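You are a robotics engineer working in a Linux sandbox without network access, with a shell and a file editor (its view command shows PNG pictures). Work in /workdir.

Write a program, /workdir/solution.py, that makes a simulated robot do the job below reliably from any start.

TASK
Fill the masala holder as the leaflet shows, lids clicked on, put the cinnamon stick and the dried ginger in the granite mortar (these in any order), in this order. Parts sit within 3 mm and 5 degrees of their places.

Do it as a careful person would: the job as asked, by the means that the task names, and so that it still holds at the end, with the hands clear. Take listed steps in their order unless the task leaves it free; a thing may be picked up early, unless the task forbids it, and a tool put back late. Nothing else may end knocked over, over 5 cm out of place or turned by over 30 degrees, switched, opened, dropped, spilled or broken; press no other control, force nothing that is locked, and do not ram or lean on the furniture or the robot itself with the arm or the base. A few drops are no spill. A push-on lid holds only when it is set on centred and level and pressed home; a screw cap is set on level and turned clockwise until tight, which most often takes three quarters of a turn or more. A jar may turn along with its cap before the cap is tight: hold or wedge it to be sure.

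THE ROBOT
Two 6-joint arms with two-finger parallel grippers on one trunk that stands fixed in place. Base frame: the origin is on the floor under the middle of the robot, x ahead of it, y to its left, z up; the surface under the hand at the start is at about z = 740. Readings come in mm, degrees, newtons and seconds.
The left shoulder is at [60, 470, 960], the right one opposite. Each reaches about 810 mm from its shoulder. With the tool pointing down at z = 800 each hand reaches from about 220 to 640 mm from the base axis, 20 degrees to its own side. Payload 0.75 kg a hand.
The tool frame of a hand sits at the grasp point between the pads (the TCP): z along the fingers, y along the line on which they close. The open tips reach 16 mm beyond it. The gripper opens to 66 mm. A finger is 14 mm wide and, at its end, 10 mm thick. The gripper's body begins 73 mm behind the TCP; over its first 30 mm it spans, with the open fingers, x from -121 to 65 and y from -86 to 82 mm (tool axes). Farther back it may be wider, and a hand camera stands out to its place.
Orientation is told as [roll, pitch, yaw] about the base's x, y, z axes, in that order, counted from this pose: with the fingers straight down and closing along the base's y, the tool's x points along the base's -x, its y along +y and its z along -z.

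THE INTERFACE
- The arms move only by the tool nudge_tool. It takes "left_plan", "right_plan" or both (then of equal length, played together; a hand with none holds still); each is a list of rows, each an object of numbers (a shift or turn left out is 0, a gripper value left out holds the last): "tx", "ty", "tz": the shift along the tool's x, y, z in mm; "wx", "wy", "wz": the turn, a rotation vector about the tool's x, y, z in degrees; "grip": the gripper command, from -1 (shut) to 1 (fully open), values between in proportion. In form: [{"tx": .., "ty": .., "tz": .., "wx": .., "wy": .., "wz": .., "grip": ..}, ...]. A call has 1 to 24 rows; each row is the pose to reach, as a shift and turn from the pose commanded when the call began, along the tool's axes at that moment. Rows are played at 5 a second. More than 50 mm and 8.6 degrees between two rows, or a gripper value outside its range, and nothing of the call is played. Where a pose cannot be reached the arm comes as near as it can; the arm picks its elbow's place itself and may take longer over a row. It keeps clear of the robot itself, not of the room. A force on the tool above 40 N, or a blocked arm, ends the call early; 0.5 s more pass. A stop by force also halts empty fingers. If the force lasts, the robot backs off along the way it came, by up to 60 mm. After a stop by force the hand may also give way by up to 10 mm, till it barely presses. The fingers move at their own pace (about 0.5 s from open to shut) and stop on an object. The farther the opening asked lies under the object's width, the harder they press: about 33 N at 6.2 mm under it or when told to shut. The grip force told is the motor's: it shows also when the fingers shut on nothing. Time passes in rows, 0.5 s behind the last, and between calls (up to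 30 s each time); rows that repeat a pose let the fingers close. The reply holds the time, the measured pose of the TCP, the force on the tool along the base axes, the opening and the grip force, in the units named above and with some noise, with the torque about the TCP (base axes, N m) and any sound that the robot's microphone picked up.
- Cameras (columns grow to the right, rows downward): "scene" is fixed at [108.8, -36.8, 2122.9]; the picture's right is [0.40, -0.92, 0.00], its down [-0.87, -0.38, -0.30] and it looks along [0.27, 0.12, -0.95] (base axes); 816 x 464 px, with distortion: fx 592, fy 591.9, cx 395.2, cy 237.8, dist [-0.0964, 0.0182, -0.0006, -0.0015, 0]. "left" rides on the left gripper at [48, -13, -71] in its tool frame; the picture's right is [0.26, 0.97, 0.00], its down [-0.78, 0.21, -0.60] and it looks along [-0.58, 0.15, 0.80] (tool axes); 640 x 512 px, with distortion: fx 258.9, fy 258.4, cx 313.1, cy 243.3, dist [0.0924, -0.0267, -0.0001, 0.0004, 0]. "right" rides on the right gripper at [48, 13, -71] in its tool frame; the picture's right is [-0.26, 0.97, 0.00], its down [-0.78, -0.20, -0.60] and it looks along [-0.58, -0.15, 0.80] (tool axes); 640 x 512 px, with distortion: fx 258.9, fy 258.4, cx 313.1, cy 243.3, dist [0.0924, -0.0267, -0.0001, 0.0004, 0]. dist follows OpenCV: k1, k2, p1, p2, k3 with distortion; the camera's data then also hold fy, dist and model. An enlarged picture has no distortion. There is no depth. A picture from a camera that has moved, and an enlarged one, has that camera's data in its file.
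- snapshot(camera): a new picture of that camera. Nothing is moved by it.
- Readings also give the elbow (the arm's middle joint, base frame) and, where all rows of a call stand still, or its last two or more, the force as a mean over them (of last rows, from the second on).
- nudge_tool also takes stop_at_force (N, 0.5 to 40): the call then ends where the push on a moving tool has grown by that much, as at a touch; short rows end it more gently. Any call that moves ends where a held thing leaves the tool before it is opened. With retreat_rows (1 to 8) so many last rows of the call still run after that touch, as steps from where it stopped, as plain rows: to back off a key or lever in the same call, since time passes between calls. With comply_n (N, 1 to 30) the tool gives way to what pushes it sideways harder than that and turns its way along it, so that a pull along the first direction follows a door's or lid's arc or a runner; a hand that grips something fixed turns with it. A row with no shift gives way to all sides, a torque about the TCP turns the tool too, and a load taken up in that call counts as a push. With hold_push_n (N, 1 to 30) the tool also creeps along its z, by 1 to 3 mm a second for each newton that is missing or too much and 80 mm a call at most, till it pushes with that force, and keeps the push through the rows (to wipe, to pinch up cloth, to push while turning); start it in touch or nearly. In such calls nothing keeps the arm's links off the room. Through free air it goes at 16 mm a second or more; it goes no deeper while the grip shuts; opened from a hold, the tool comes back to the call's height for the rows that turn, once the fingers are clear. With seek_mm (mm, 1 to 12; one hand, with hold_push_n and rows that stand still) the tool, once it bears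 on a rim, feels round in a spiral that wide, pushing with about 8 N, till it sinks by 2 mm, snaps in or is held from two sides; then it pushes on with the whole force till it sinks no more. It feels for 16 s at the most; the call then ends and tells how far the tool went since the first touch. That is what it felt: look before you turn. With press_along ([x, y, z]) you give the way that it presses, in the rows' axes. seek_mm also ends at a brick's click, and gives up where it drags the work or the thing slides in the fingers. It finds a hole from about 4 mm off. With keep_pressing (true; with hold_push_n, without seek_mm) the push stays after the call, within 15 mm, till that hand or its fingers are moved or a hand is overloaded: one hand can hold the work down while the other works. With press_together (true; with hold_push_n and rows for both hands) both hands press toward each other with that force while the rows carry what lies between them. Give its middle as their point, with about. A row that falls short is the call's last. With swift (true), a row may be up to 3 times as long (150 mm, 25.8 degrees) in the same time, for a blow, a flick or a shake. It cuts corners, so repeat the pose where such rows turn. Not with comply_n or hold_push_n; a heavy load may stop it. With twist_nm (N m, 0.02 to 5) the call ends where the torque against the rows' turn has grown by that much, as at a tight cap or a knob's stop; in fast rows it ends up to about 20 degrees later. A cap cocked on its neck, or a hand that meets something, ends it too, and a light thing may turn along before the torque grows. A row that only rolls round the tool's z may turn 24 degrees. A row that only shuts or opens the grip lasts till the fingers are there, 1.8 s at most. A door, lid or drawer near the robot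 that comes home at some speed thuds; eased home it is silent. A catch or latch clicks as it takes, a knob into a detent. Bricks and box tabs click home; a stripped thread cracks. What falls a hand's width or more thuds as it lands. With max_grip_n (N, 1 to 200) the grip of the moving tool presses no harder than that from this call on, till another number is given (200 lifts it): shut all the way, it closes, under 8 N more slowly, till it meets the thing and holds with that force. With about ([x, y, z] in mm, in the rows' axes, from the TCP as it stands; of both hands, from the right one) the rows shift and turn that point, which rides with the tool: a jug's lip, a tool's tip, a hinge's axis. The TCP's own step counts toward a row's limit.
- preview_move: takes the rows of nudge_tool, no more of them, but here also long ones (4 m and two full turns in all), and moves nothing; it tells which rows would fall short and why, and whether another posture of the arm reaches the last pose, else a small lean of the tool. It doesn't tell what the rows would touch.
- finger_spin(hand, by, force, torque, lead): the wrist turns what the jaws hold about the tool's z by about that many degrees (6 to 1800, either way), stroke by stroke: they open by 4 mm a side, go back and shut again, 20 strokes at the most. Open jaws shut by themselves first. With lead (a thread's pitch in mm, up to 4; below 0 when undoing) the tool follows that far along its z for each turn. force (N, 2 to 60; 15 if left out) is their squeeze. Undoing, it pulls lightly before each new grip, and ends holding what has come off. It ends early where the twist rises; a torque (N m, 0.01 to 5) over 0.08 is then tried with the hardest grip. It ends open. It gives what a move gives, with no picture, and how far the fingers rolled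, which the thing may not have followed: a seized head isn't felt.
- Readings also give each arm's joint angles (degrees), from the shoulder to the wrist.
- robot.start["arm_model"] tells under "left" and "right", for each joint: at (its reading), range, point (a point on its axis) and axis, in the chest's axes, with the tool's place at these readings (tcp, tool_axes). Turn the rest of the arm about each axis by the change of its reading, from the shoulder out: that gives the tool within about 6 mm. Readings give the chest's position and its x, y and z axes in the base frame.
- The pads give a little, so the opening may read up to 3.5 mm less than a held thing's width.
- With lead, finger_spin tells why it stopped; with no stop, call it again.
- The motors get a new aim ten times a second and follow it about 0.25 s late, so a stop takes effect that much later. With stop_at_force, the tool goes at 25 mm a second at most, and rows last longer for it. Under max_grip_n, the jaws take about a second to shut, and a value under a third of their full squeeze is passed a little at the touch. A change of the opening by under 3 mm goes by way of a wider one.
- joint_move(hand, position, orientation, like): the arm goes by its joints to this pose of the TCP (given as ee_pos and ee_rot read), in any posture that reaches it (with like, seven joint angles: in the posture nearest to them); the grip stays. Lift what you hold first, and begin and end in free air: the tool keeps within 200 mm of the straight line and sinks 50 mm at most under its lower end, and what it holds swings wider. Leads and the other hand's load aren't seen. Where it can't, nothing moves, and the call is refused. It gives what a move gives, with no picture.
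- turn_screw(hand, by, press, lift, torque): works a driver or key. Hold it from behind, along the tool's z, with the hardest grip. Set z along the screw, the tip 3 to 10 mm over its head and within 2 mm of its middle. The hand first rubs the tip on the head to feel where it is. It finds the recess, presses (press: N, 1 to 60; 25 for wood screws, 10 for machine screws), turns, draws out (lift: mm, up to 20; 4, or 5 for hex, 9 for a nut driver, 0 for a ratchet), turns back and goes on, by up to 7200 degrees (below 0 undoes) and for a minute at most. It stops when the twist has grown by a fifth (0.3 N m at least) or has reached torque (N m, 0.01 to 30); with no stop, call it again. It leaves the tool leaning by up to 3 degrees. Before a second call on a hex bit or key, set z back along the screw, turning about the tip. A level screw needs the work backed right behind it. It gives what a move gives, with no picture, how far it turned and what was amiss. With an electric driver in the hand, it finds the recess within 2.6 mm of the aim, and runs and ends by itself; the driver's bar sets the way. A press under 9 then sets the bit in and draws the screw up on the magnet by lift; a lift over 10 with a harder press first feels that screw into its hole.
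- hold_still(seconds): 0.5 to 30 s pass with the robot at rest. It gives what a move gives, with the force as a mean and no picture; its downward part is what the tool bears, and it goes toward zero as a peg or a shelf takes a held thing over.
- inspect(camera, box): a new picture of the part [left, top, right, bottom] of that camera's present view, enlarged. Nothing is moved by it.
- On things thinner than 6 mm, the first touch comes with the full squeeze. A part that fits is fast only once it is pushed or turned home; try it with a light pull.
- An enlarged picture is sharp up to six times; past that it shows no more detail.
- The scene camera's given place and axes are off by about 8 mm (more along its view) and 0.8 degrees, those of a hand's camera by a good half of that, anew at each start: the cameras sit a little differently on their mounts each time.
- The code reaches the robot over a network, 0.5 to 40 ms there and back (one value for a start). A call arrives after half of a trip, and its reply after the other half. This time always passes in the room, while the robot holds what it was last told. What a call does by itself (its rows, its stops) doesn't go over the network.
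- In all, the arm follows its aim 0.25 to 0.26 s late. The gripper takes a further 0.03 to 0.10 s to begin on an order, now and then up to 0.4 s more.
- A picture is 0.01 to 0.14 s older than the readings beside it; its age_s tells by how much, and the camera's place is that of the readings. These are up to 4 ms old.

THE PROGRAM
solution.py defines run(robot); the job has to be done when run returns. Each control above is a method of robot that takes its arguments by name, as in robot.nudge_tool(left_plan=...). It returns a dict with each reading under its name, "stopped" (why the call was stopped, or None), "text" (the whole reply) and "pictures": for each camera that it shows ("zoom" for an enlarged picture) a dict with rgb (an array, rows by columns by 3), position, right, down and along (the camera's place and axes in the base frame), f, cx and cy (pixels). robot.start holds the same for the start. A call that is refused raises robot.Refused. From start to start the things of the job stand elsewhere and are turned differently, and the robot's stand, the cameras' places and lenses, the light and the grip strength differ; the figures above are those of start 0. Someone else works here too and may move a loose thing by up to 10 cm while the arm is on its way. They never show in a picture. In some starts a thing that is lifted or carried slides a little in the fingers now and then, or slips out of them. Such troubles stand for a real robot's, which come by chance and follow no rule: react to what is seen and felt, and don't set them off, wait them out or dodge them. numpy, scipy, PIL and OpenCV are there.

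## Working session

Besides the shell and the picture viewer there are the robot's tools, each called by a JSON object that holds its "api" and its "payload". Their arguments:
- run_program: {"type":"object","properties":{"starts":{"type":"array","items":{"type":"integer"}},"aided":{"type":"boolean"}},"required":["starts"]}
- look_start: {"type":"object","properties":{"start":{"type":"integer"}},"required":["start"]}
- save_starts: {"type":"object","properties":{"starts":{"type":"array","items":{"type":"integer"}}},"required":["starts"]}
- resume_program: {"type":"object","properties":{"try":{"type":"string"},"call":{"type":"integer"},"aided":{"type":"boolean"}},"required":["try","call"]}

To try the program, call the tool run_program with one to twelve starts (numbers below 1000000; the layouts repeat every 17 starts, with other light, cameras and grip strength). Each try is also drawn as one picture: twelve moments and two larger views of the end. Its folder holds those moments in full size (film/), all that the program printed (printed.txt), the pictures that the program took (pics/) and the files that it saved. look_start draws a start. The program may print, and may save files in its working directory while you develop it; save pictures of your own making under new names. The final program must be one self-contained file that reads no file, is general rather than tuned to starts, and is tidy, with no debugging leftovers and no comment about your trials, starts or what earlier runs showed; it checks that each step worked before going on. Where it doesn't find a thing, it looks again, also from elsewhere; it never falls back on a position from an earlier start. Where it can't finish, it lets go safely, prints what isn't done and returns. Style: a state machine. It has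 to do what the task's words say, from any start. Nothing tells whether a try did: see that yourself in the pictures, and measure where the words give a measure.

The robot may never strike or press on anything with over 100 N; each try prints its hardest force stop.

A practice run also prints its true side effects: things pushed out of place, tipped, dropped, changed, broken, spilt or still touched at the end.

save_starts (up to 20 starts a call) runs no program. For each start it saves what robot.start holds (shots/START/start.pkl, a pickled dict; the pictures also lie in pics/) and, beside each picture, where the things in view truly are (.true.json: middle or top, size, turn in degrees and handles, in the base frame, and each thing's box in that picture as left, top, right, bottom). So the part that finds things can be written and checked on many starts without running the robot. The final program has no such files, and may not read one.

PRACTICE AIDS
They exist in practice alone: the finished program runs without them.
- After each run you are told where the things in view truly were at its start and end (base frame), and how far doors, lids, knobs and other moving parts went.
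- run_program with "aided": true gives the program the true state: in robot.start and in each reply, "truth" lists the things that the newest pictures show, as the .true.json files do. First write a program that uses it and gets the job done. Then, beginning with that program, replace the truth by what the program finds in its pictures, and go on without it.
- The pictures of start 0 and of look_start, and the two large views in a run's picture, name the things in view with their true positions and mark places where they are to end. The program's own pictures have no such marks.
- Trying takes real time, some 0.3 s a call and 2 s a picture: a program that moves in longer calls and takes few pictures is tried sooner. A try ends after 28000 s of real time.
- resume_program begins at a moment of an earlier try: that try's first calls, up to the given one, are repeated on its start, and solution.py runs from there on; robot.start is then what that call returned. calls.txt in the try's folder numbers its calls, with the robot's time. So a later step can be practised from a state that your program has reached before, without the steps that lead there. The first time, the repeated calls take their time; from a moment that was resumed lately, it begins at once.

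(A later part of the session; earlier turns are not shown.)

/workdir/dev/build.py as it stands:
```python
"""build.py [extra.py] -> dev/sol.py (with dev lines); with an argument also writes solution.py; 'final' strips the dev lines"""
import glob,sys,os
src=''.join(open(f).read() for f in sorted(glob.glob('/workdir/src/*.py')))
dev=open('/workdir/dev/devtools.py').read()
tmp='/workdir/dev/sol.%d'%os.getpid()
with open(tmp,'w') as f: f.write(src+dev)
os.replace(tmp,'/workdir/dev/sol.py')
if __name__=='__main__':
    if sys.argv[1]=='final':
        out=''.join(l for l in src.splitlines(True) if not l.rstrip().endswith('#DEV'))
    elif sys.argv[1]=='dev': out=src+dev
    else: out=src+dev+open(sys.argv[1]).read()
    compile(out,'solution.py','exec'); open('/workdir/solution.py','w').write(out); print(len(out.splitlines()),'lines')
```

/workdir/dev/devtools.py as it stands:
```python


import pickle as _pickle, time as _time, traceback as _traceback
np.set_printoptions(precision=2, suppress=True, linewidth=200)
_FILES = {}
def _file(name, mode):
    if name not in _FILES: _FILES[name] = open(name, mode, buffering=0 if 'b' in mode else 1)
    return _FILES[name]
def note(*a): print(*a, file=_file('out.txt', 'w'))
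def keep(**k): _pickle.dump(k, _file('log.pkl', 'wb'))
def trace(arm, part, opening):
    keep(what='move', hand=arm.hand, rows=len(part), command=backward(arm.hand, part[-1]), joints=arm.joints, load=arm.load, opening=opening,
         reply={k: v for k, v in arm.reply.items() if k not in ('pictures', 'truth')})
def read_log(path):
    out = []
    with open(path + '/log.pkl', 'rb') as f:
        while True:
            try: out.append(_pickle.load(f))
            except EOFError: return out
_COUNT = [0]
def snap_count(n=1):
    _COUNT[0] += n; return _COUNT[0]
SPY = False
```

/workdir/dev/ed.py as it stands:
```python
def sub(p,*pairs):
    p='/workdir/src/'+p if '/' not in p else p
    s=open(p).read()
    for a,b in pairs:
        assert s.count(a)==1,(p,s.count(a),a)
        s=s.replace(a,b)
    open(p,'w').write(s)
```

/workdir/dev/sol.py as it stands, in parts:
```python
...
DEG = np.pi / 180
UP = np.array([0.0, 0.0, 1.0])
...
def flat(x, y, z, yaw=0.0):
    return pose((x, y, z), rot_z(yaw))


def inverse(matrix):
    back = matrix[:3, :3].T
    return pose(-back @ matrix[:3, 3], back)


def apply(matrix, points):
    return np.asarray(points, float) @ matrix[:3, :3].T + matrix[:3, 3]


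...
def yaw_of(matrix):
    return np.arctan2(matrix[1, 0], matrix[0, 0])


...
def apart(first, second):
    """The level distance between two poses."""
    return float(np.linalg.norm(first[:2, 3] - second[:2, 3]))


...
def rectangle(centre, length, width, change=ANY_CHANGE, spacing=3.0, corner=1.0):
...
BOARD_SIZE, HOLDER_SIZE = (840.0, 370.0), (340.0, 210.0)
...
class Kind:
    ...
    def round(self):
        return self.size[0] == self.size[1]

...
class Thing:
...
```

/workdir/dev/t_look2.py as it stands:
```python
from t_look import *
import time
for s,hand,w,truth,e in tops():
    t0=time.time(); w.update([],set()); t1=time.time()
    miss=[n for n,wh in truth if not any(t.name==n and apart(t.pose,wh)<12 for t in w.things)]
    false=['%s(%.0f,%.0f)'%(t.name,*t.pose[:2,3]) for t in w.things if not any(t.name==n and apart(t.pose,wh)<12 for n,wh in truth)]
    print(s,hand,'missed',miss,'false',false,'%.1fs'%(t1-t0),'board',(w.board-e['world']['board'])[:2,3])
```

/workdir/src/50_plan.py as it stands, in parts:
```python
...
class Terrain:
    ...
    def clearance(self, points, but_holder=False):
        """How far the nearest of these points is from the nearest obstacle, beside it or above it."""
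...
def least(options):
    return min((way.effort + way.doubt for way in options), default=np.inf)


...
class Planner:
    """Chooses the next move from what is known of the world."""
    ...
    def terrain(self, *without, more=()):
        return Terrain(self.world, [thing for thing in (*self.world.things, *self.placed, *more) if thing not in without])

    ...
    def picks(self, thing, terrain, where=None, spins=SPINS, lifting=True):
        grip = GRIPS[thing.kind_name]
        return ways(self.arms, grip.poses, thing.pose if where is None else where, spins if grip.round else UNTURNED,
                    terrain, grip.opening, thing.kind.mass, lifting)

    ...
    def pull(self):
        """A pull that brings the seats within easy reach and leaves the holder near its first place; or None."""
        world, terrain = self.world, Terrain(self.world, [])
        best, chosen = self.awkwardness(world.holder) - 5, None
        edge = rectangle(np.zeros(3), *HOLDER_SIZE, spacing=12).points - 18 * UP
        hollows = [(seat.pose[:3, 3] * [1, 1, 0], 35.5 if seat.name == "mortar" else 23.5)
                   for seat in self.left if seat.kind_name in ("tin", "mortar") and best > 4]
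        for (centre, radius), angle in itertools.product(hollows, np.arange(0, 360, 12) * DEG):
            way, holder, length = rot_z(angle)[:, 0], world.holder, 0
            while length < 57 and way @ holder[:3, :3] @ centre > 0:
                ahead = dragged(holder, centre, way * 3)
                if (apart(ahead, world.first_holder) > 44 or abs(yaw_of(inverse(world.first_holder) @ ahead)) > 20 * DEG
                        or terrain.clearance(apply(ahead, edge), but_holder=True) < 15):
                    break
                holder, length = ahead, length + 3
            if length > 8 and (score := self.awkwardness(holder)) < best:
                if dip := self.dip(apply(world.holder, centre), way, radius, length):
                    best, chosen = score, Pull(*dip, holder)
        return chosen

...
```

```bash
cd /workdir && python dev/build.py dev && rm -rf runs/020_* runs/021_*/pics && df -h /workdir | tail -1
```

```text
2387 lines
/dev/vda        252G  2.9G   79G   4% /
```

{"api": "run_program", "payload": {"starts": [56,205,19,23,29,43,28,25]}}

```text
start 56: the program ran to its end; ended at 950 s after 649 calls; force stops 0; side effects: none; picture: runs/027_start56/film.png
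truly, at the start (base frame, mm): teak masala holder middle [497.0, 68.0, 756.0], turned -90.0 degrees; clove tin middle [572.0, 501.0, 770.0], turned 171.0 degrees; cardamom tin middle [335.0, 298.0, 772.0], turned 130.0 degrees; pepper tin middle [625.0, 296.0, 772.0], turned -132.0 degrees; tea leaf tin middle [344.0, 214.0, 772.0], turned 3.0 degrees; granite mortar middle [452.0, -177.0, 773.0], turned 90.0 degrees; granite pestle middle [570.0, -212.0, 760.0], turned -90.0 degrees; wooden scoop middle [406.0, -286.0, 755.0], turned -118.0 degrees; steel tin lid middle [721.0, 365.0, 747.0], turned -57.0 degrees; steel tin lid middle [612.0, 405.0, 753.0], turned 117.0 degrees; steel tin lid middle [507.0, 507.0, 751.0], turned -178.0 degrees; steel tin lid middle [376.0, 449.0, 753.0], turned -95.0 degrees; cinnamon stick middle [341.0, -161.0, 754.0], turned -45.0 degrees; dried ginger middle [328.0, -60.0, 754.0], turned 140.0 degrees; cream work board middle [482.0, 68.0, 745.0], turned -90.0 degrees
truly, at the end (base frame, mm): teak masala holder middle [497.0, 67.0, 756.0], turned -90.0 degrees; clove tin middle [563.0, 187.0, 780.0], turned 130.0 degrees; cardamom tin middle [562.0, 107.0, 780.0], turned 139.0 degrees; pepper tin middle [563.0, 26.0, 780.0], turned -158.0 degrees; tea leaf tin middle [563.0, -54.0, 780.0], turned 21.0 degrees; granite mortar middle [453.0, 152.0, 781.0], turned 23.0 degrees; granite pestle middle [475.0, -7.0, 768.0], turned -91.0 degrees; wooden scoop middle [424.0, -9.0, 763.0], turned -91.0 degrees; steel tin lid middle [563.0, -54.0, 803.0], turned -85.0 degrees; steel tin lid middle [563.0, 26.0, 803.0], turned 102.0 degrees; steel tin lid middle [562.0, 107.0, 803.0], turned 94.0 degrees; steel tin lid middle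 [563.0, 187.0, 803.0], turned -119.0 degrees; cinnamon stick middle [456.0, 155.0, 779.0], turned -45.0 degrees; dried ginger middle [445.0, 138.0, 779.0], turned 138.0 degrees
Setback: the tea tin is not where it was

start 205: the program ran to its end; ended at 1092 s after 708 calls; force stops 0; side effects: none; picture: runs/027_start205/film.png
truly, at the start (base frame, mm): teak masala holder middle [497.0, -32.0, 756.0], turned -90.0 degrees; clove tin middle [356.0, 126.0, 772.0], turned 179.0 degrees; cardamom tin middle [346.0, 354.0, 772.0], turned -101.0 degrees; pepper tin middle [449.0, 235.0, 772.0], turned -141.0 degrees; tea leaf tin middle [645.0, 370.0, 772.0], turned -52.0 degrees; granite mortar middle [458.0, -310.0, 773.0], turned -16.0 degrees; granite pestle middle [570.0, -312.0, 760.0], turned -90.0 degrees; wooden scoop middle [325.0, -292.0, 755.0], turned 118.0 degrees; steel tin lid middle [539.0, 358.0, 753.0], turned 80.0 degrees; steel tin lid middle [721.0, 291.0, 747.0], turned -3.0 degrees; steel tin lid middle [685.0, 120.0, 751.0], turned -29.0 degrees; steel tin lid middle [455.0, 375.0, 753.0], turned -97.0 degrees; cinnamon stick middle [309.0, 268.0, 754.0], turned -96.0 degrees; dried ginger middle [322.0, -185.0, 754.0], turned -2.0 degrees; cream work board middle [482.0, -32.0, 745.0], turned -90.0 degrees
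truly, at the end (base frame, mm): teak masala holder middle [497.0, -32.0, 756.0], turned -90.0 degrees; clove tin middle [562.0, 89.0, 780.0], turned 160.0 degrees; cardamom tin middle [562.0, 9.0, 780.0], turned -22.0 degrees; pepper tin middle [563.0, -72.0, 780.0], turned 139.0 degrees; tea leaf tin middle [563.0, -151.0, 780.0], turned -121.0 degrees; granite mortar middle [452.0, 53.0, 781.0], turned -13.0 degrees; granite pestle middle [476.0, -106.0, 768.0], turned -90.0 degrees; wooden scoop middle [424.0, -105.0, 763.0], turned -90.0 degrees; steel tin lid middle [562.0, 89.0, 803.0], turned 56.0 degrees; steel tin lid middle [563.0, -151.0, 803.0], turned -63.0 degrees; steel tin lid middle [562.0, 9.0, 803.0], turned -74.0 degrees; steel tin lid middle [563.0, -72.0, 803.0], turned -142.0 degrees; cinnamon stick middle [460.0, 64.0, 783.0], turned -33.0 degrees; dried ginger middle [451.0, 50.0, 779.0], turned 132.0 degrees

start 19: the program ran to its end; ended at 797 s after 566 calls; force stops 0; side effects: none; picture: runs/027_start19/film.png
truly, at the start (base frame, mm): teak masala holder middle [447.0, 68.0, 756.0], turned -90.0 degrees; clove tin middle [503.0, 519.0, 766.0], turned 74.0 degrees; cardamom tin middle [282.0, 269.0, 772.0], turned -125.0 degrees; pepper tin middle [358.0, 310.0, 772.0], turned 145.0 degrees; tea leaf tin middle [646.0, 408.0, 766.0], turned -73.0 degrees; granite mortar middle [426.0, -265.0, 773.0], turned -141.0 degrees; granite pestle middle [520.0, -212.0, 760.0], turned -90.0 degrees; wooden scoop middle [303.0, -249.0, 755.0], turned 33.0 degrees; steel tin lid middle [541.0, 432.0, 753.0], turned 4.0 degrees; steel tin lid middle [534.0, 286.0, 753.0], turned 97.0 degrees; steel tin lid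 middle [635.0, 253.0, 751.0], turned 153.0 degrees; steel tin lid middle [369.0, 479.0, 753.0], turned 40.0 degrees; cinnamon stick middle [599.0, 136.0, 754.0], turned -13.0 degrees; dried ginger middle [379.0, -147.0, 754.0], turned 128.0 degrees; cream work board middle [432.0, 68.0, 745.0], turned -90.0 degrees
truly, at the end (base frame, mm): teak masala holder middle [446.0, 69.0, 756.0], turned -90.0 degrees; clove tin middle [513.0, 188.0, 780.0], turned 44.0 degrees; cardamom tin middle [511.0, 110.0, 780.0], turned -151.0 degrees; pepper tin middle [511.0, 29.0, 780.0], turned -151.0 degrees; tea leaf tin middle [511.0, -51.0, 780.0], turned -87.0 degrees; granite mortar middle [400.0, 155.0, 781.0], turned -79.0 degrees; granite pestle middle [423.0, -6.0, 768.0], turned -90.0 degrees; wooden scoop middle [372.0, -8.0, 763.0], turned -89.0 degrees; steel tin lid middle [511.0, 29.0, 803.0], turned -27.0 degrees; steel tin lid middle [513.0, 188.0, 803.0], turned 137.0 degrees; steel tin lid middle [511.0, -51.0, 803.0], turned 124.0 degrees; steel tin lid middle [511.0, 110.0, 803.0], turned -2.0 degrees; cinnamon stick middle [398.0, 153.0, 779.0], turned -41.0 degrees; dried ginger middle [398.0, 156.0, 795.0], turned 132.0 degrees
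Setback: the lid is no longer in sight

start 23: the program ran to its end; ended at 950 s after 731 calls; force stops 0; side effects: none; picture: runs/027_start23/film.png
truly, at the start (base frame, mm): teak masala holder middle [547.0, 18.0, 756.0], turned -90.0 degrees; clove tin middle [366.0, 191.0, 772.0], turned -140.0 degrees; cardamom tin middle [554.0, 423.0, 772.0], turned 83.0 degrees; pepper tin middle [479.0, 374.0, 772.0], turned 61.0 degrees; tea leaf tin middle [763.0, 362.0, 766.0], turned 40.0 degrees; granite mortar middle [495.0, -351.0, 773.0], turned -81.0 degrees; granite pestle middle [620.0, -262.0, 760.0], turned -90.0 degrees; wooden scoop middle [521.0, -241.0, 755.0], turned 135.0 degrees; steel tin lid middle [701.0, 469.0, 747.0], turned -23.0 degrees; steel tin lid middle [545.0, 268.0, 753.0], turned -163.0 degrees; steel tin lid middle [654.0, 360.0, 753.0], turned -33.0 degrees; steel tin lid middle [735.0, 227.0, 751.0], turned -151.0 degrees; cinnamon stick middle [404.0, 30.0, 754.0], turned 88.0 degrees; dried ginger middle [391.0, -77.0, 754.0], turned -102.0 degrees; cream work board middle [532.0, 18.0, 745.0], turned -90.0 degrees
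truly, at the end (base frame, mm): teak masala holder middle [548.0, 18.0, 756.0], turned -90.0 degrees; clove tin middle [615.0, 138.0, 780.0], turned -98.0 degrees; cardamom tin middle [614.0, 59.0, 780.0], turned 120.0 degrees; pepper tin middle [615.0, -22.0, 780.0], turned -81.0 degrees; tea leaf tin middle [613.0, -103.0, 780.0], turned -92.0 degrees; granite mortar middle [503.0, 103.0, 781.0], turned 41.0 degrees; granite pestle middle [527.0, -56.0, 768.0], turned -90.0 degrees; wooden scoop middle [475.0, -58.0, 763.0], turned -90.0 degrees; steel tin lid middle [614.0, 59.0, 803.0], turned -49.0 degrees; steel tin lid middle [613.0, -103.0, 803.0], turned 146.0 degrees; steel tin lid middle [615.0, -22.0, 803.0], turned -15.0 degrees; steel tin lid middle [615.0, 138.0, 803.0], turned 157.0 degrees; cinnamon stick middle [492.0, 93.0, 783.0], turned 133.0 degrees; dried ginger middle [504.0, 105.0, 779.0], turned -42.0 degrees
Setback: stopped in row 8 (right hand): the held thing left the tool; the commanded pose is now the measured one
Setback: the lid is not where it was

start 29: the program ran to its end; ended at 809 s after 590 calls; force stops 0; side effects: none; picture: runs/027_start29/film.png
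truly, at the start (base frame, mm): teak masala holder middle [495.0, 4.0, 756.0], turned -91.0 degrees; clove tin middle [657.0, 144.0, 772.0], turned -134.0 degrees; cardamom tin middle [314.0, 166.0, 772.0], turned 57.0 degrees; pepper tin middle [337.0, 96.0, 772.0], turned 90.0 degrees; tea leaf tin middle [310.0, 354.0, 772.0], turned 128.0 degrees; granite mortar middle [448.0, -241.0, 773.0], turned 89.0 degrees; granite pestle middle [565.0, -277.0, 760.0], turned -91.0 degrees; wooden scoop middle [475.0, -362.0, 755.0], turned -141.0 degrees; steel tin lid middle [459.0, 347.0, 753.0], turned 85.0 degrees; steel tin lid middle [616.0, 226.0, 753.0], turned 40.0 degrees; steel tin lid middle [650.0, 424.0, 752.0], turned -139.0 degrees; steel tin lid middle [715.0, 258.0, 747.0], turned 9.0 degrees; cinnamon stick middle [427.0, 207.0, 754.0], turned 152.0 degrees; dried ginger middle [348.0, -3.0, 754.0], turned 11.0 degrees; cream work board middle [480.0, 4.0, 745.0], turned -91.0 degrees
truly, at the end (base frame, mm): teak masala holder middle [492.0, 3.0, 756.0], turned -91.0 degrees; clove tin middle [560.0, 123.0, 780.0], turned -141.0 degrees; cardamom tin middle [560.0, 42.0, 780.0], turned 117.0 degrees; pepper tin middle [558.0, -38.0, 780.0], turned 77.0 degrees; tea leaf tin middle [555.0, -118.0, 780.0], turned 79.0 degrees; granite mortar middle [448.0, 87.0, 781.0], turned 51.0 degrees; granite pestle middle [468.0, -72.0, 768.0], turned -91.0 degrees; wooden scoop middle [416.0, -72.0, 763.0], turned -91.0 degrees; steel tin lid middle [560.0, 123.0, 803.0], turned 66.0 degrees; steel tin lid middle [555.0, -118.0, 803.0], turned -1.0 degrees; steel tin lid middle [560.0, 42.0, 803.0], turned 167.0 degrees; steel tin lid middle [558.0, -38.0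, 803.0], turned -29.0 degrees; cinnamon stick middle [449.0, 88.0, 779.0], turned 136.0 degrees; dried ginger middle [449.0, 88.0, 795.0], turned -46.0 degrees

start 43: the program ran to its end; ended at 771 s after 603 calls; force stops 0; side effects: none; picture: runs/027_start43/film.png
truly, at the start (base frame, mm): teak masala holder middle [447.0, 68.0, 756.0], turned -90.0 degrees; clove tin middle [267.0, 461.0, 772.0], turned -105.0 degrees; cardamom tin middle [399.0, 506.0, 769.0], turned 19.0 degrees; pepper tin middle [281.0, 232.0, 772.0], turned -30.0 degrees; tea leaf tin middle [662.0, 174.0, 766.0], turned 45.0 degrees; granite mortar middle [299.0, -250.0, 773.0], turned -66.0 degrees; granite pestle middle [520.0, -212.0, 760.0], turned -90.0 degrees; wooden scoop middle [421.0, -282.0, 755.0], turned 149.0 degrees; steel tin lid middle [537.0, 542.0, 747.0], turned 145.0 degrees; steel tin lid middle [637.0, 81.0, 751.0], turned -42.0 degrees; steel tin lid middle [560.0, 362.0, 753.0], turned 123.0 degrees; steel tin lid middle [632.0, 268.0, 751.0], turned -12.0 degrees; cinnamon stick middle [279.0, 67.0, 754.0], turned 103.0 degrees; dried ginger middle [296.0, -29.0, 754.0], turned 113.0 degrees; cream work board middle [432.0, 68.0, 745.0], turned -90.0 degrees
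truly, at the end (base frame, mm): teak masala holder middle [447.0, 68.0, 756.0], turned -90.0 degrees; cardamom tin middle [514.0, 109.0, 780.0], turned -53.0 degrees; pepper tin middle [512.0, 29.0, 780.0], turned 35.0 degrees; tea leaf tin middle [514.0, -52.0, 780.0], turned 11.0 degrees; granite mortar middle [401.0, 153.0, 781.0], turned 93.0 degrees; granite pestle middle [424.0, -6.0, 768.0], turned -90.0 degrees; wooden scoop middle [374.0, -8.0, 763.0], turned -90.0 degrees; steel tin lid middle [514.0, 109.0, 803.0], turned 96.0 degrees; steel tin lid middle [514.0, 187.0, 803.0], turned -80.0 degrees; steel tin lid middle [512.0, 29.0, 803.0], turned 46.0 degrees; steel tin lid middle [514.0, -52.0, 803.0], turned -33.0 degrees; cinnamon stick middle [401.0, 153.0, 779.0], turned 138.0 degrees; dried ginger middle [398.0, 153.0, 795.0], turned 137.0 degrees
Setback: stopped in row 9 (left hand): the held thing left the tool; the commanded pose is now the measured one
Setback: the lid is no longer in sight

start 28: the program ran to its end; ended at 897 s after 670 calls; force stops 0; side effects: none; picture: runs/027_start28/film.png
truly, at the start (base frame, mm): teak masala holder middle [494.0, 2.0, 756.0], turned -91.0 degrees; clove tin middle [423.0, 272.0, 772.0], turned 155.0 degrees; cardamom tin middle [346.0, 218.0, 772.0], turned -18.0 degrees; pepper tin middle [522.0, 234.0, 772.0], turned 180.0 degrees; tea leaf tin middle [657.0, 154.0, 772.0], turned -131.0 degrees; granite mortar middle [323.0, -263.0, 773.0], turned -9.0 degrees; granite pestle middle [562.0, -279.0, 760.0], turned -91.0 degrees; wooden scoop middle [615.0, -290.0, 755.0], turned -93.0 degrees; steel tin lid middle [562.0, 425.0, 753.0], turned 153.0 degrees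; steel tin lid middle [418.0, 429.0, 753.0], turned -7.0 degrees; steel tin lid middle [597.0, 249.0, 753.0], turned 94.0 degrees; steel tin lid middle [650.0, 57.0, 753.0], turned -175.0 degrees; cinnamon stick middle [312.0, 0.0, 754.0], turned -141.0 degrees; dried ginger middle [637.0, -80.0, 754.0], turned 21.0 degrees; cream work board middle [479.0, 2.0, 745.0], turned -91.0 degrees
truly, at the end (base frame, mm): teak masala holder middle [494.0, 3.0, 756.0], turned -91.0 degrees; clove tin middle [563.0, 120.0, 780.0], turned 147.0 degrees; cardamom tin middle [560.0, 42.0, 780.0], turned -109.0 degrees; pepper tin middle [559.0, -38.0, 780.0], turned 83.0 degrees; tea leaf tin middle [557.0, -120.0, 780.0], turned 174.0 degrees; granite mortar middle [450.0, 89.0, 781.0], turned -72.0 degrees; granite pestle middle [472.0, -71.0, 768.0], turned -91.0 degrees; wooden scoop middle [418.0, -71.0, 763.0], turned -91.0 degrees; steel tin lid middle [557.0, -120.0, 803.0], turned 65.0 degrees; steel tin lid middle [563.0, 120.0, 803.0], turned -93.0 degrees; steel tin lid middle [560.0, 42.0, 803.0], turned 85.0 degrees; steel tin lid middle [559.0, -38.0, 803.0], turned -167.0 degrees; cinnamon stick middle [450.0, 88.0, 779.0], turned -42.0 degrees; dried ginger middle [450.0, 84.0, 795.0], turned 125.0 degrees

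start 25: the program ran to its end; ended at 880 s after 602 calls; force stops 0; side effects: none; picture: runs/027_start25/film.png
truly, at the start (base frame, mm): teak masala holder middle [507.0, -44.0, 756.0], turned -90.0 degrees; clove tin middle [318.0, 127.0, 772.0], turned 178.0 degrees; cardamom tin middle [537.0, 458.0, 766.0], turned -74.0 degrees; pepper tin middle [435.0, 388.0, 770.0], turned 169.0 degrees; tea leaf tin middle [694.0, 76.0, 769.0], turned -119.0 degrees; granite mortar middle [475.0, -339.0, 773.0], turned -160.0 degrees; granite pestle middle [581.0, -323.0, 760.0], turned -90.0 degrees; wooden scoop middle [355.0, -227.0, 755.0], turned 113.0 degrees; steel tin lid middle [513.0, 289.0, 753.0], turned -9.0 degrees; steel tin lid middle [489.0, 189.0, 753.0], turned 137.0 degrees; steel tin lid middle [655.0, 331.0, 753.0], turned 54.0 degrees; steel tin lid middle [662.0, 190.0, 753.0], turned -102.0 degrees; cinnamon stick middle [377.0, 191.0, 754.0], turned -138.0 degrees; dried ginger middle [364.0, -66.0, 754.0], turned 20.0 degrees; cream work board middle [492.0, -44.0, 745.0], turned -90.0 degrees
truly, at the end (base frame, mm): teak masala holder middle [506.0, -44.0, 756.0], turned -90.0 degrees; clove tin middle [571.0, 76.0, 780.0], turned -125.0 degrees; cardamom tin middle [571.0, -3.0, 780.0], turned -27.0 degrees; pepper tin middle [572.0, -85.0, 780.0], turned 100.0 degrees; tea leaf tin middle [571.0, -165.0, 780.0], turned 144.0 degrees; granite mortar middle [460.0, 41.0, 781.0], turned -96.0 degrees; granite pestle middle [486.0, -119.0, 768.0], turned -90.0 degrees; wooden scoop middle [433.0, -121.0, 763.0], turned -90.0 degrees; steel tin lid middle [572.0, -85.0, 803.0], turned -40.0 degrees; steel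 tin lid middle [571.0, -165.0, 803.0], turned 128.0 degrees; steel tin lid middle [571.0, 76.0, 803.0], turned 29.0 degrees; steel tin lid middle [571.0, -3.0, 803.0], turned -121.0 degrees; cinnamon stick middle [469.0, 36.0, 791.0], turned 132.0 degrees; dried ginger middle [461.0, 39.0, 779.0], turned 51.0 degrees
```

View /workdir/runs/027_start43/film.png

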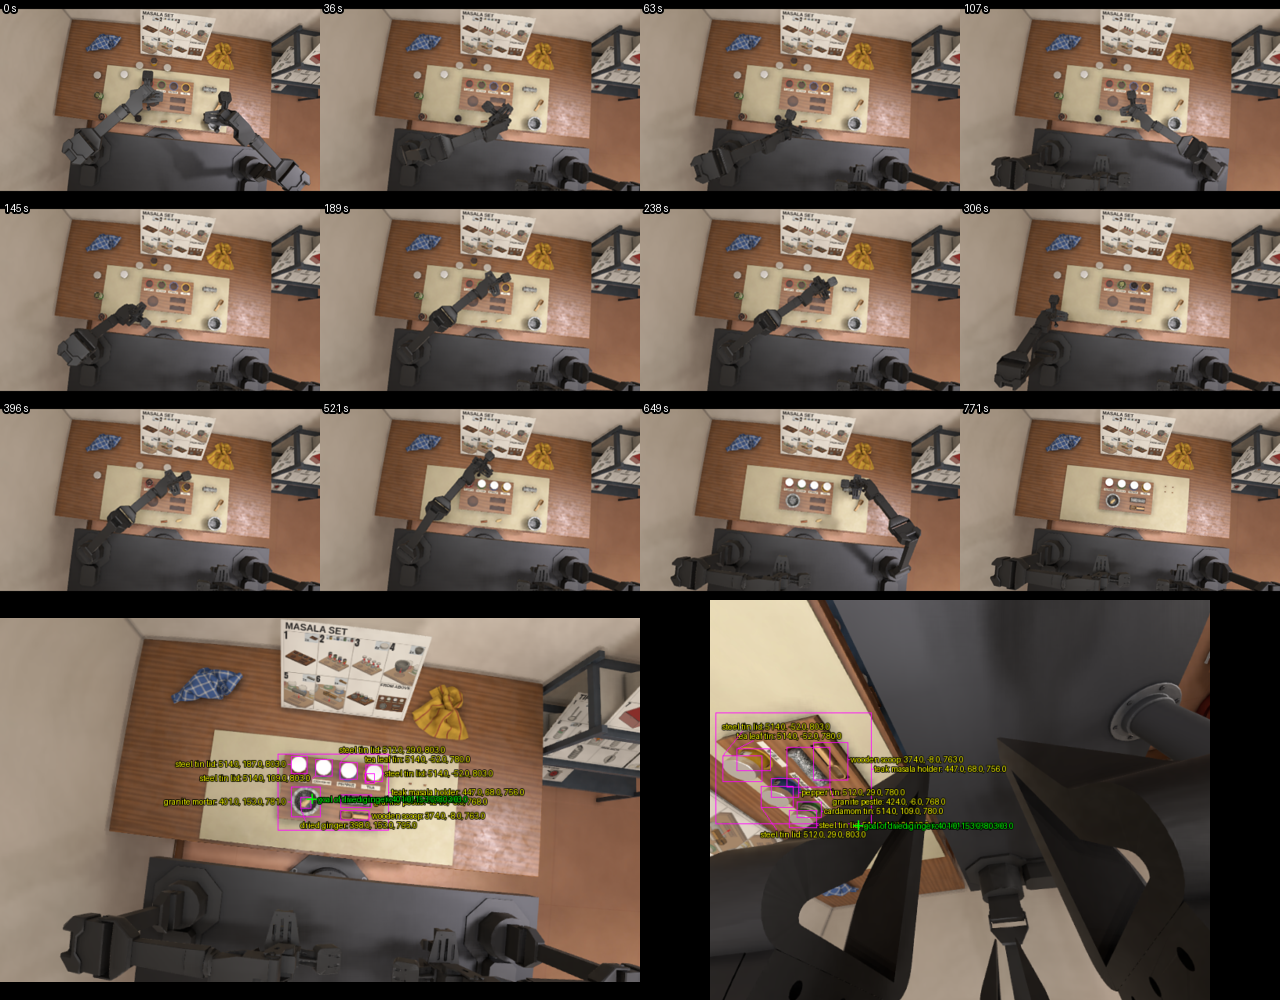

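```bash
cd /workdir; for s in 19 23 43 56; do echo == $s; grep -n -B7 -A6 SETBACK runs/027_start$s/out.txt | cut -c1-330; done; ./py dev/st_insert.py '02[57]*'
```

```text
== 19
120- 364.9 choose
121-    lid left to lid on the tea tin tilt 30 effort 3.6 
122- 364.9 approach
123-    found [-2.18 -1.45  0.91] lean 8.4 (6.5) yaw -0.0 support 0.97 0.94 76
124- 376.1 grasp
125-    found [0.57 1.77 0.18] lean 8.2 (8.4) yaw 0.1 support 0.00 0.00 0
126-    found [-4.1  -0.33 -0.54] lean 7.1 (8.4) yaw 0.0 support 0.01 0.01 0
127:SETBACK Setback('the lid is no longer in sight') 
128- 378.0 recover
129- 382.1 survey
130-    117 holder [427.24  71.28] -91.3 mor(399,-261,746/0) lid(520,286,746/0) lid(680,327,740/0) lid(359,483,746/0) pes(494,-217,746/0) sco(277,-244,746/0) cin(582,136,746/0) gin(355,-144,746/0)
131- 388.7 choose
132-    lid left to lid on the tea tin tilt 30 effort 3.5 
133- 388.7 approach
== 23
30-    found [ 1.41  1.08 -0.48] lean 0.0 (0.0) yaw -0.0 support 0.78 0.75 117
31- 173.7 grasp
32-    found [-0.18 -0.06  0.23] lean 0.1 (0.0) yaw -0.0 support 0.77 0.75 123
33-    at [2.63 0.94 1.7 ] dz -3.0 q2 52.4 q5 25.9
34-    width 43.0 28.5
35- 179.0 carry
36-    STOP time_s: 181.2 | left_ee_pos: [58.9, 147.5, 1096.6] | left_ee_rot: [-0.2, -5.6, -89.9] | left_wrist_force: [0.8, -0.4, 0.5] | left_moment: [0.04, -0.05, 0.0] | left_gripper_width: 53.2 | left_finger_force: 0.2 | left_joint angles: [90.1, -10.4, 0.0, 94.7, 0.2, 90.1, 0.1] | left_elbow: [59.7, 463.2, 1265.6] | right_ee_
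37:SETBACK Stopped('stopped in row 8 (right hand): the held thing left the tool; the commanded pose is now the measured one') 
38- 181.2 recover
39- 185.2 survey
40-    67 holder [547.05   9.47] -90.7 mor(491,-359,746/0) clo(368,185,746/0) tea(767,351,740/0) pep(375,68,746/0) car(559,415,746/0) lid(658,350,746/0) lid(707,459,741/3) lid(548,259,746/0) lid(736,216,744/7) pes(616,-274,746/0) sco(518,-249,746/0) cin(404,23,746/0) gin(388,-82,746/0)
41- 189.7 choose
42-    pepper right to pepper tin in its well tilt 48 effort 7.5 
43- 189.7 approach
--
197- 520.8 survey
198-    178 holder [547.46   9.67] -90.7 mor(491,-359,746/0) lid(549,259,746/0) lid(737,216,744/7) pes(616,-274,746/0) sco(518,-249,746/0) cin(404,23,746/0) gin(389,-82,746/0)
199- 527.3 choose
200-    lid left to None tilt 0 effort 7.0 
201- 527.3 approach
202-    found [4.96 4.19 0.4 ] lean 0.0 (0.0) yaw -0.0 support 0.05 0.00 4
203-    found [0. 0. 0.] lean 0.0 (0.0) yaw 0.0 support 0.00 0.00 0
204:SETBACK Setback('the lid is not where it was') 
205- 540.5 recover
206- 543.6 survey
207-    192 holder [547.46   9.67] -90.7 mor(491,-359,746/0) lid(618,314,746/0) lid(737,216,744/7) pes(616,-274,746/0) sco(518,-249,746/0) cin(404,23,746/0) gin(389,-82,746/0)
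208- 548.7 choose
209-    lid left to None tilt 8 effort 7.1 
210- 548.7 approach
== 43
14-    found [-0.2  -0.11 -0.3 ] lean 0.2 (0.0) yaw 0.0 support 0.75 0.72 126
15- 136.5 grasp
16-    found [-0.46  0.06 -1.4 ] lean 0.3 (0.2) yaw 0.0 support 0.73 0.70 123
17-    at [0.27 0.58 0.66] dz -0.7 q2 19.6 q5 33.4
18-    width 43.0 21.9
19- 142.0 carry
20-    STOP time_s: 144.7 | left_ee_pos: [290.5, 218.1, 823.6] | left_ee_rot: [1.6, -14.4, -127.4] | left_wrist_force: [1.8, -0.7, -0.7] | left_moment: [0.01, 0.05, 0.01] | left_gripper_width: 0.0 | left_finger_force: 16.2 | left_joint angles: [39.2, 13.4, 0.0, 124.0, 21.5, 42.4, -103.9] | left_elbow: [158.4, 390.1, 1239.8] | ri
21:SETBACK Stopped('stopped in row 9 (left hand): the held thing left the tool; the commanded pose is now the measured one') 
22- 144.7 recover
23- 148.7 survey
24-    52 holder [436.12  81.68] -90.1 mor(288,-236,746/0) tea(652,188,740/0) car(389,517,744/9) clo(257,476,746/0) pep(267,240,746/0) lid(549,375,746/0) lid(625,94,744/6) lid(620,281,745/7) lid(527,557,740/0) pes(507,-198,746/0) sco(409,-268,746/0) cin(267,81,746/0) gin(284,-15,746/0)
25- 153.9 choose
26-    pepper left to pepper tin in its well tilt 16 effort 2.8 
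27- 153.9 approach
--
109- 338.6 choose
110-    lid left to lid on the pepper tin tilt 16 effort 2.1 
111- 338.6 approach
112-    found [-1.25 -0.2   0.64] lean 0.1 (0.0) yaw -0.0 support 0.96 0.93 75
113- 351.4 grasp
114-    found [0. 0. 0.] lean 0.1 (0.1) yaw 0.0 support 0.00 0.00 0
115-    found [0. 0. 0.] lean 0.1 (0.1) yaw 0.0 support 0.00 0.00 0
116:SETBACK Setback('the lid is no longer in sight') 
117- 353.4 recover
118- 357.6 survey
119-    131 holder [435.93  81.89] -90.2 mor(288,-236,746/0) lid(553,457,746/0) lid(625,94,744/6) lid(620,281,745/7) lid(527,557,740/0) pes(507,-197,746/0) sco(409,-268,746/0) cin(267,81,746/0) gin(284,-15,746/0)
120- 363.9 choose
121-    lid left to lid on the pepper tin tilt 16 effort 2.2 
122- 363.9 approach
== 56
51- 253.6 survey
52-    65 holder [471.33  45.8 ] -89.9 mor(427,-199,746/0) clo(545,474,744/12) car(309,276,746/0) tea(302,55,746/0) lid(585,383,746/0) lid(348,427,746/0) lid(479,485,744/7) lid(693,343,740/0) pes(544,-232,746/0) sco(382,-309,746/0) cin(318,-184,746/0) gin(303,-83,746/0)
53- 261.1 choose
54-    tea right to tea tin in its well tilt 24 effort 2.2 
55- 261.1 approach
56-    found [4.74 3.45 1.53] lean 0.0 (0.0) yaw -0.0 support 0.07 0.01 12
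57-    found [-15.26   2.83  -0.05] lean 0.0 (0.0) yaw 0.0 support 0.05 0.01 8
58:SETBACK Setback('the tea tin is not where it was') 
59- 277.8 recover
60- 281.0 survey
61-    76 holder [471.9   46.23] -89.9 mor(427,-198,746/0) clo(545,474,744/12) car(309,276,746/0) tea(332,-30,746/0) lid(349,427,746/0) lid(585,383,746/0) lid(480,485,744/7) lid(694,343,740/0) pes(545,-232,746/0) sco(382,-308,746/0) cin(318,-183,746/0) gin(304,-83,746/0)
62- 291.4 choose
63-    tea right to tea tin in its well tilt 24 effort 2.9 
64- 291.4 approach
tin 56 feel0 52 1-2 4 3-8 0 more 0 fail [] trim z 12.2+-2.6 xy 0.5 drift ok 0.6
lid 56 feel0 41 1-2 12 3-8 3 more 0 fail [] trim z 12.4+-1.7 xy 0.5 drift ok 1.0
mortar 14 feel0 9 1-2 5 3-8 0 more 0 fail [] trim z 13.9+-1.7 xy 0.7 drift ok 1.0
pestle 16 feel0 16 1-2 0 3-8 0 more 0 fail [] trim z 10.2+-2.1 xy 0.4 drift ok 0.9
scoop 15 feel0 11 1-2 3 3-8 0 more 1 fail [] trim z 12.6+-2.1 xy 0.4 drift ok 0.7
```

```bash
cd /workdir && cat > dev/st_moves.py <<'EOF'
import glob,re,numpy as np,sys
for f in sorted(glob.glob('runs/0[12]*/out.txt')+glob.glob('runs/0[3-9]*/out.txt')):
    last=None; t=0; ev=[]
    for l in open(f):
        m=re.match(r'\s*([\d.]+) [a-z_]+$',l)
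        if m: t=float(m[1])
        m=re.match(r'\s+\d+ holder \[\s*([-\d.]+)\s+([-\d.]+)\s*\] ([-\d.]+)',l)
        if m:
            h=np.array(m.groups(),float)
            if last is not None and np.linalg.norm(h[:2]-last[:2])>15: ev.append('t%.0f holder %s'%(t,(h-last).round()))
            last=h
        if 'SETBACK' in l and len(sys.argv)>1: ev.append('t%.0f %s'%(t,re.sub(r'stopped in row \d+|; the comm.*|SETBACK|Setback|Stopped','',l.strip())[:70]))
    if ev: print(f.split('/')[1],' | '.join(ev))
EOF
./py dev/st_moves.py x | cut -c1-420; ls runs | wc -l; cat dev/t_plan.py dev/allplans.sh
```

```text
013_start4 t410  ('the holder is not where it was') | t440  ('the holder is not where it was')
015_start8 t262  ('no way is seen to get the tea tin in its well') | t262  ('no way is seen to get the tea tin in its well') | t262  ('no way is seen to get the tea tin in its well') | t262  ('no way is seen to get the tea tin in its well') | t262  ('no way is seen to get the tea tin in its well') | t262  ('no way is seen to get the tea tin in its well') | t262  ('no way is seen to get the tea tin in its well') | t26
016_start10 t170 holder [-37. -14.   7.] | t440  (' (left hand): the force on the tool passed its limit at 40 N (the r | t459  (' (left hand): the force on the tool passed its limit at 40 N (the r | t583  ('no way is seen to get the mortar in its recess') | t617  ('no way is seen to get the mortar in its recess')
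016_start11 t248  ('the cardamom tin is not where it was') | t739  ('the pestle does not go in') | t888  ('the pestle does not go in') | t1032  ('the pestle does not go in') | t1175  ('the pestle does not go in') | t1228  ('no way is seen to get the pestle in its slot') | t1340  ('the scoop does not go in') | t1492  ('no way is seen to get the cinnamon in the mortar') | t1492  ('no way is seen to get the cinnamon in 
016_start13 t515  ('the holder is not where it was') | t536 holder [ 65. 262. -29.] | t740  (' (left hand): the force on the tool passed its limit at 40 N (the r
016_start3 t195  (' (left hand): the held thing left the tool | t341  ('the holder is not where it was') | t358 holder [ 29. -17.   2.] | t438  ('no way is seen to get the pepper tin in its well') | t466  ('no way is seen to get the pepper tin in its well') | t500  ('no way is seen to get the pepper tin in its well') | t536  ('no way is seen to get the pepper tin in its well') | t571  ('no way is seen to get the pepp
016_start8 t415  ('the lid is not where it was')
017_start3 t127  ('the lid is not where it was')
017_start30 t476  (' (left hand): the arm was blocked | t478  (' (left hand): the arm was blocked | t481  (' (left hand): the arm was blocked | t483  (' (left hand): the arm was blocked | t486  (' (left hand): the arm was blocked | t488  (' (left hand): the arm was blocked | t490  (' (left hand): the arm was blocked | t493  (' (left hand): the arm was blocked
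017_start34 t486  (' (right hand): the arm was blocked | t492  (' (right hand): the arm was blocked | t498  (' (right hand): the arm was blocked | t503  (' (right hand): the arm was blocked | t505  (' (right hand): the arm was blocked | t511  (' (right hand): the arm was blocked | t516  (' (right hand): the arm was blocked | t521  (' (right hand): the arm was blocked | t538  (' (right hand): the arm was blocked (hand
017_start39 t355  ('the holder is not where it was') | t404  ('the holder is not where it was') | t454  ('the holder is not where it was') | t502  ('the holder is not where it was') | t551  ('the holder is not where it was') | t599  ('the holder is not where it was') | t649  ('the holder is not where it was') | t699  ('the holder is not where it was')
017_start41 t319  ('no way is seen to get the tea tin in its well') | t351  ('no way is seen to get the tea tin in its well') | t390  ('no way is seen to get the tea tin in its well') | t428  ('no way is seen to get the tea tin in its well') | t466  ('no way is seen to get the tea tin in its well') | t504  ('no way is seen to get the tea tin in its well') | t543  ('no way is seen to get the tea tin in its well') | t5
019_start42 t203  (' (left hand): the arm was blocked | t205  (' (left hand): the force on the tool passed its limit at 40 N (the r | t208  (' (left hand): the arm was blocked | t209  (' (left hand): the force on the tool passed its limit at 40 N (the r | t211  (' (left hand): the force on the tool passed its limit at 40 N (the r | t469  ('no way is seen to get the cardamom tin in its well') | t510  ('no way is seen 
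019_start58 t527  ('the lid is no longer in sight') | t598  ('the mortar does not go in') | t645  (' (left hand): the held thing left the tool
021_start44 t228 holder [-36. -13.   7.] | t614  (' (right hand): the held thing left the tool | t698  (' (right hand): the force on the tool passed its limit at 54 N (the  | t717  ('the fingers missed the hollow') | t784  ('no way is seen to get the pestle in its slot') | t784  ('no way is seen to get the pestle in its slot') | t784  ('no way is seen to get the pestle in its slot') | t784  ('no way is seen to get th
021_start45 t297  ('the cardamom tin is not where it was') | t490  (' (left hand): the held thing left the tool
021_start50 t487  ('the lid is no longer in sight') | t771  ('no way is seen to get the scoop in its slot') | t815  ('no way is seen to get the scoop in its slot') | t860  ('no way is seen to get the scoop in its slot') | t899  ('no way is seen to get the scoop in its slot') | t942  ('no way is seen to get the scoop in its slot') | t985  ('no way is seen to get the scoop in its slot') | t1028  ('no way is seen to get
021_start56 t281  ('no way is seen to get the clove tin in its well') | t469  ('no way is seen to get the clove tin in its well') | t554  ('no way is seen to get the clove tin in its well') | t608  ('no way is seen to get the clove tin in its well') | t663  ('no way is seen to get the clove tin in its well') | t730  ('no way is seen to get the clove tin in its well') | t794  ('no way is seen to get the clove tin in i
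021_start59 t320  ('the pepper tin is not where it was')
025_start20 t323  ('the clove tin is not where it was')
025_start205 t132  TypeError("'NoneType' object is not iterable") Traceback (most recent | t141  TypeError("'NoneType' object is not iterable") Traceback (most recent | t144  TypeError("'NoneType' object is not iterable") Traceback (most recent | t147  TypeError("'NoneType' object is not iterable") Traceback (most recent | t151  TypeError("'NoneType' object is not iterable") Traceback (most recent | t154  TypeError("
025_start27 t227 holder [-39. -14.   8.] | t357  ('the clove tin is not where it was')
025_start44 t228 holder [-40. -14.   7.]
025_start50 t479  ('the lid is no longer in sight')
025_start56 t140  TypeError("'NoneType' object is not iterable") Traceback (most recent | t152  TypeError("'NoneType' object is not iterable") Traceback (most recent | t155  TypeError("'NoneType' object is not iterable") Traceback (most recent | t158  TypeError("'NoneType' object is not iterable") Traceback (most recent | t161  TypeError("'NoneType' object is not iterable") Traceback (most recent | t164  TypeError("'
026_start22 t13  ("the right hand's pictures of the holder do not agree") | t149 holder [65. -7. -0.]
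027_start19 t376  ('the lid is no longer in sight')
027_start23 t179  (' (right hand): the held thing left the tool | t527  ('the lid is not where it was')
027_start43 t142  (' (left hand): the held thing left the tool | t351  ('the lid is no longer in sight')
027_start56 t261  ('the tea tin is not where it was')
87
from tops import *
import time,sys,os,copy
class FakeArm:
    def __init__(s,h): s.hand=h; s.model=Calibration(h,np.eye(4)); s.side=SIDES[h]; s.mishaps=[]
if os.path.exists('/workdir/dev/worlds.pkl'): W=pickle.load(open('/workdir/dev/worlds.pkl','rb'))
else:
    W={}
    for s in range(17):
        top,T=top_of(s); w=World(); w.take_in(top); w.update([],set()); w.top=None; W[s]=w
    pickle.dump(W,open('/workdir/dev/worlds.pkl','wb'))
arms=[FakeArm(h) for h in SIDES]
def simulate(w):
    w.first_holder=w.holder; done=[]; out=[]; w.slack=0; w.room_in_view=np.full(GRID.shape[:2],999.)
    for _ in range(40):
        P=Planner(arms,w,done)
        if not P.due: break
        pull=P.pull() if not done else None
        m=P.room_for(pull) if pull else P.next_move()
        if pull and not m:
            out.append('PULL %s %s -> %s awk %.0f>%.0f'%(pull.arm.hand,(pull.end-pull.start)[:2,3].round(),(as_step(inverse(w.holder)@pull.holder)/spread(1,1))[[0,1,5]].round(),P.awkwardness(w.holder),P.awkwardness(pull.holder))); w.holder=pull.holder; continue
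        if m is None:
            out.append('NONE:'+','.join(x.name+' %.1f'%least(P.settings(x,P.terrain())) for x in P.due)+str([(t.pose[:3,3].round().tolist(),float(least(P.picks(t,P.terrain(t))))) for t in w.things if t.name in [x.name for x in P.due]])); done+=P.due; w.things=[t for t in w.things if t.name not in [x.name for x in P.due]]; continue
        tilt=np.arcsin(-m.grasp[2,0])/DEG
        out.append('%s%s %s%.0f/%.0f'%('' if m.seat else '>',m.thing.name[:3],m.arm.hand[0].upper(),tilt,m.effort))
        m.thing.pose=m.end if m.seat else levelled(m.end,746)
        if m.seat: done.append(m.seat); w.things.remove(m.thing)
    return out
if __name__=='__main__':
  for s in map(int,sys.argv[1:]):
    t0=time.time(); out=simulate(copy.deepcopy(W[s]))
    print(s,'%.0fs'%(time.time()-t0),'|'.join(out),flush=True)
#!/bin/bash
cd /workdir; ./py dev/t_plan.py 13 0 1 2 3 4 5 6 7 > /tmp/p1.txt & ./py dev/t_plan.py 8 9 10 11 12 14 15 16 > /tmp/p2.txt; wait; cat /tmp/p1.txt /tmp/p2.txt | grep -c . ; grep NONE /tmp/p?.txt; cat /tmp/p1.txt /tmp/p2.txt | tr '|' '\n' | awk -F/ '/^[0-9]+ /{split($0,a," "); s=a[1]} $2>=12 {printf "%s:%s  ", s, $0}'
```

```bash
cd /workdir && cat > /tmp/e4.py <<'EOF'
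from ed import sub
sub('50_plan.py',
('''        edge = rectangle(np.zeros(3), *HOLDER_SIZE, spacing=12).points - 18 * UP
''','''        edge = rectangle(np.zeros(3), *HOLDER_SIZE, spacing=12).points - 18 * UP

        def strayed(holder):
            return max(apart(holder, world.first_holder) / 44, abs(yaw_of(inverse(world.first_holder) @ holder)) / (20 * DEG))

'''),
('''                if (apart(ahead, world.first_holder) > 44 or abs(yaw_of(inverse(world.first_holder) @ ahead)) > 20 * DEG
                        or terrain.clearance(apply(ahead, edge), but_holder=True) < 15):
''','''                if strayed(ahead) > max(strayed(holder), 1) or terrain.clearance(apply(ahead, edge), but_holder=True) < 15:
'''))
EOF
./py /tmp/e4.py; cat > dev/t_reach.py <<'EOF'
from t_plan import *
w=copy.deepcopy(W[0]); w.things=[]; w.slack=0; w.clutter=w.clutter*0
P=Planner(arms,w,[])
for name in ('clove','lid','mortar','pestle','scoop','cinnamon','ginger'):
    row=[]
    for d in range(640,820,10):
        es=[]
        for yaw in ([0] if name in('clove','lid','mortar') else [0,45,90,180]):
            t=Thing(name,flat(60+d,440,740,yaw*DEG)); es.append(least(P.picks(t,P.terrain(t))))
        row.append('%d:%s'%(d,'/'.join('%.0f'%e if e<1e9 else '-' for e in es)))
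        if min(es)==np.inf: break
    print(name,' '.join(row))
EOF
./py dev/t_reach.py
cat > dev/st_moved.py <<'EOF'
import glob,re,numpy as np
for f in sorted(glob.glob('runs/0*/out.txt')):
    last=None; sb=False
    for l in open(f):
        if 'SETBACK' in l and ('not where it was' in l or 'no longer' in l) and 'holder' not in l: sb=True
        if re.match(r'\s+\d+ holder',l):
            th=[(m[0],np.array(m[1:3],float)) for m in re.findall(r'(\w+)!?\((-?\d+),(-?\d+),',l)]
            if last and sb:
                new=[(n,p) for n,p in th if not any(n==k and np.linalg.norm(p-q)<8 for k,q in last)]
                old=[(n,p) for n,p in last if not any(n==k and np.linalg.norm(p-q)<8 for k,q in th)]
                for (n,p),(k,q) in zip(new,old):
                    r=lambda p:min(np.linalg.norm(p-(60,470)),np.linalg.norm(p-(60,-470)))
                    print(f.split('/')[1],n,q,'->',p,'by %.0f'%np.linalg.norm(p-q),'reach %.0f -> %.0f'%(r(q),r(p)))
            last=th; sb=False
EOF
./py dev/st_moved.py
```

```text
clove 640:1 650:1 660:2 670:2 680:3 690:3 700:4 710:5 720:6 730:8 740:10 750:15 760:28 770:-
lid 640:1 650:2 660:2 670:2 680:3 690:3 700:4 710:5 720:6 730:10 740:16 750:30 760:-
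mortar 640:-
pestle 640:1/3/-/1 650:1/4/-/1 660:2/5/-/2 670:2/8/-/2 680:2/-/-/3 690:3/-/-/3 700:3/-/-/4 710:4/-/-/4 720:5/-/-/5 730:6/-/-/22 740:24/-/-/- 750:-/-/-/-
scoop 640:1/2/-/2 650:1/3/-/2 660:1/4/-/2 670:1/5/-/3 680:2/8/-/3 690:2/-/-/4 700:2/-/-/5 710:3/-/-/7 720:3/-/-/- 730:4/-/-/- 740:5/-/-/- 750:6/-/-/- 760:10/-/-/- 770:-/-/-/-
cinnamon 640:1/3/-/1 650:2/4/-/2 660:2/6/-/2 670:2/13/-/2 680:3/-/-/3 690:3/-/-/3 700:4/-/-/4 710:5/-/-/5 720:6/-/-/6 730:8/-/-/8 740:15/-/-/15 750:28/-/-/28 760:-/-/-/-
ginger 640:1/3/-/1 650:2/4/-/2 660:2/7/-/2 670:2/13/-/2 680:3/-/-/3 690:3/-/-/3 700:4/-/-/4 710:5/-/-/5 720:6/-/-/6 730:9/-/-/9 740:15/-/-/15 750:29/-/-/29 760:-/-/-/-
016_start11 car [338. 216.] -> [353. 296.] by 81 reach 377 -> 341
016_start8 lid [654. 333.] -> [597. 300.] by 66 reach 610 -> 563
017_start3 lid [677.  87.] -> [710. 154.] by 75 reach 726 -> 723
019_start58 lid [311. 120.] -> [330.  32.] by 90 reach 431 -> 515
021_start45 car [345. 214.] -> [344. 275.] by 61 reach 383 -> 345
021_start50 lid [415. 459.] -> [348. 408.] by 84 reach 355 -> 295
021_start59 pep [322.  66.] -> [330. 125.] by 60 reach 482 -> 438
025_start20 clo [363. 240.] -> [444. 260.] by 83 reach 380 -> 438
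025_start27 clo [557. 151.] -> [549. 202.] by 52 reach 591 -> 558
025_start50 lid [661. 170.] -> [649. 225.] by 56 reach 672 -> 638
027_start19 lid [619. 251.] -> [680. 327.] by 97 reach 600 -> 636
027_start23 lid [549. 259.] -> [618. 314.] by 88 reach 533 -> 579
027_start43 lid [549. 375.] -> [553. 457.] by 82 reach 498 -> 493
027_start56 tea [302.  55.] -> [332. -30.] by 90 reach 480 -> 517
```

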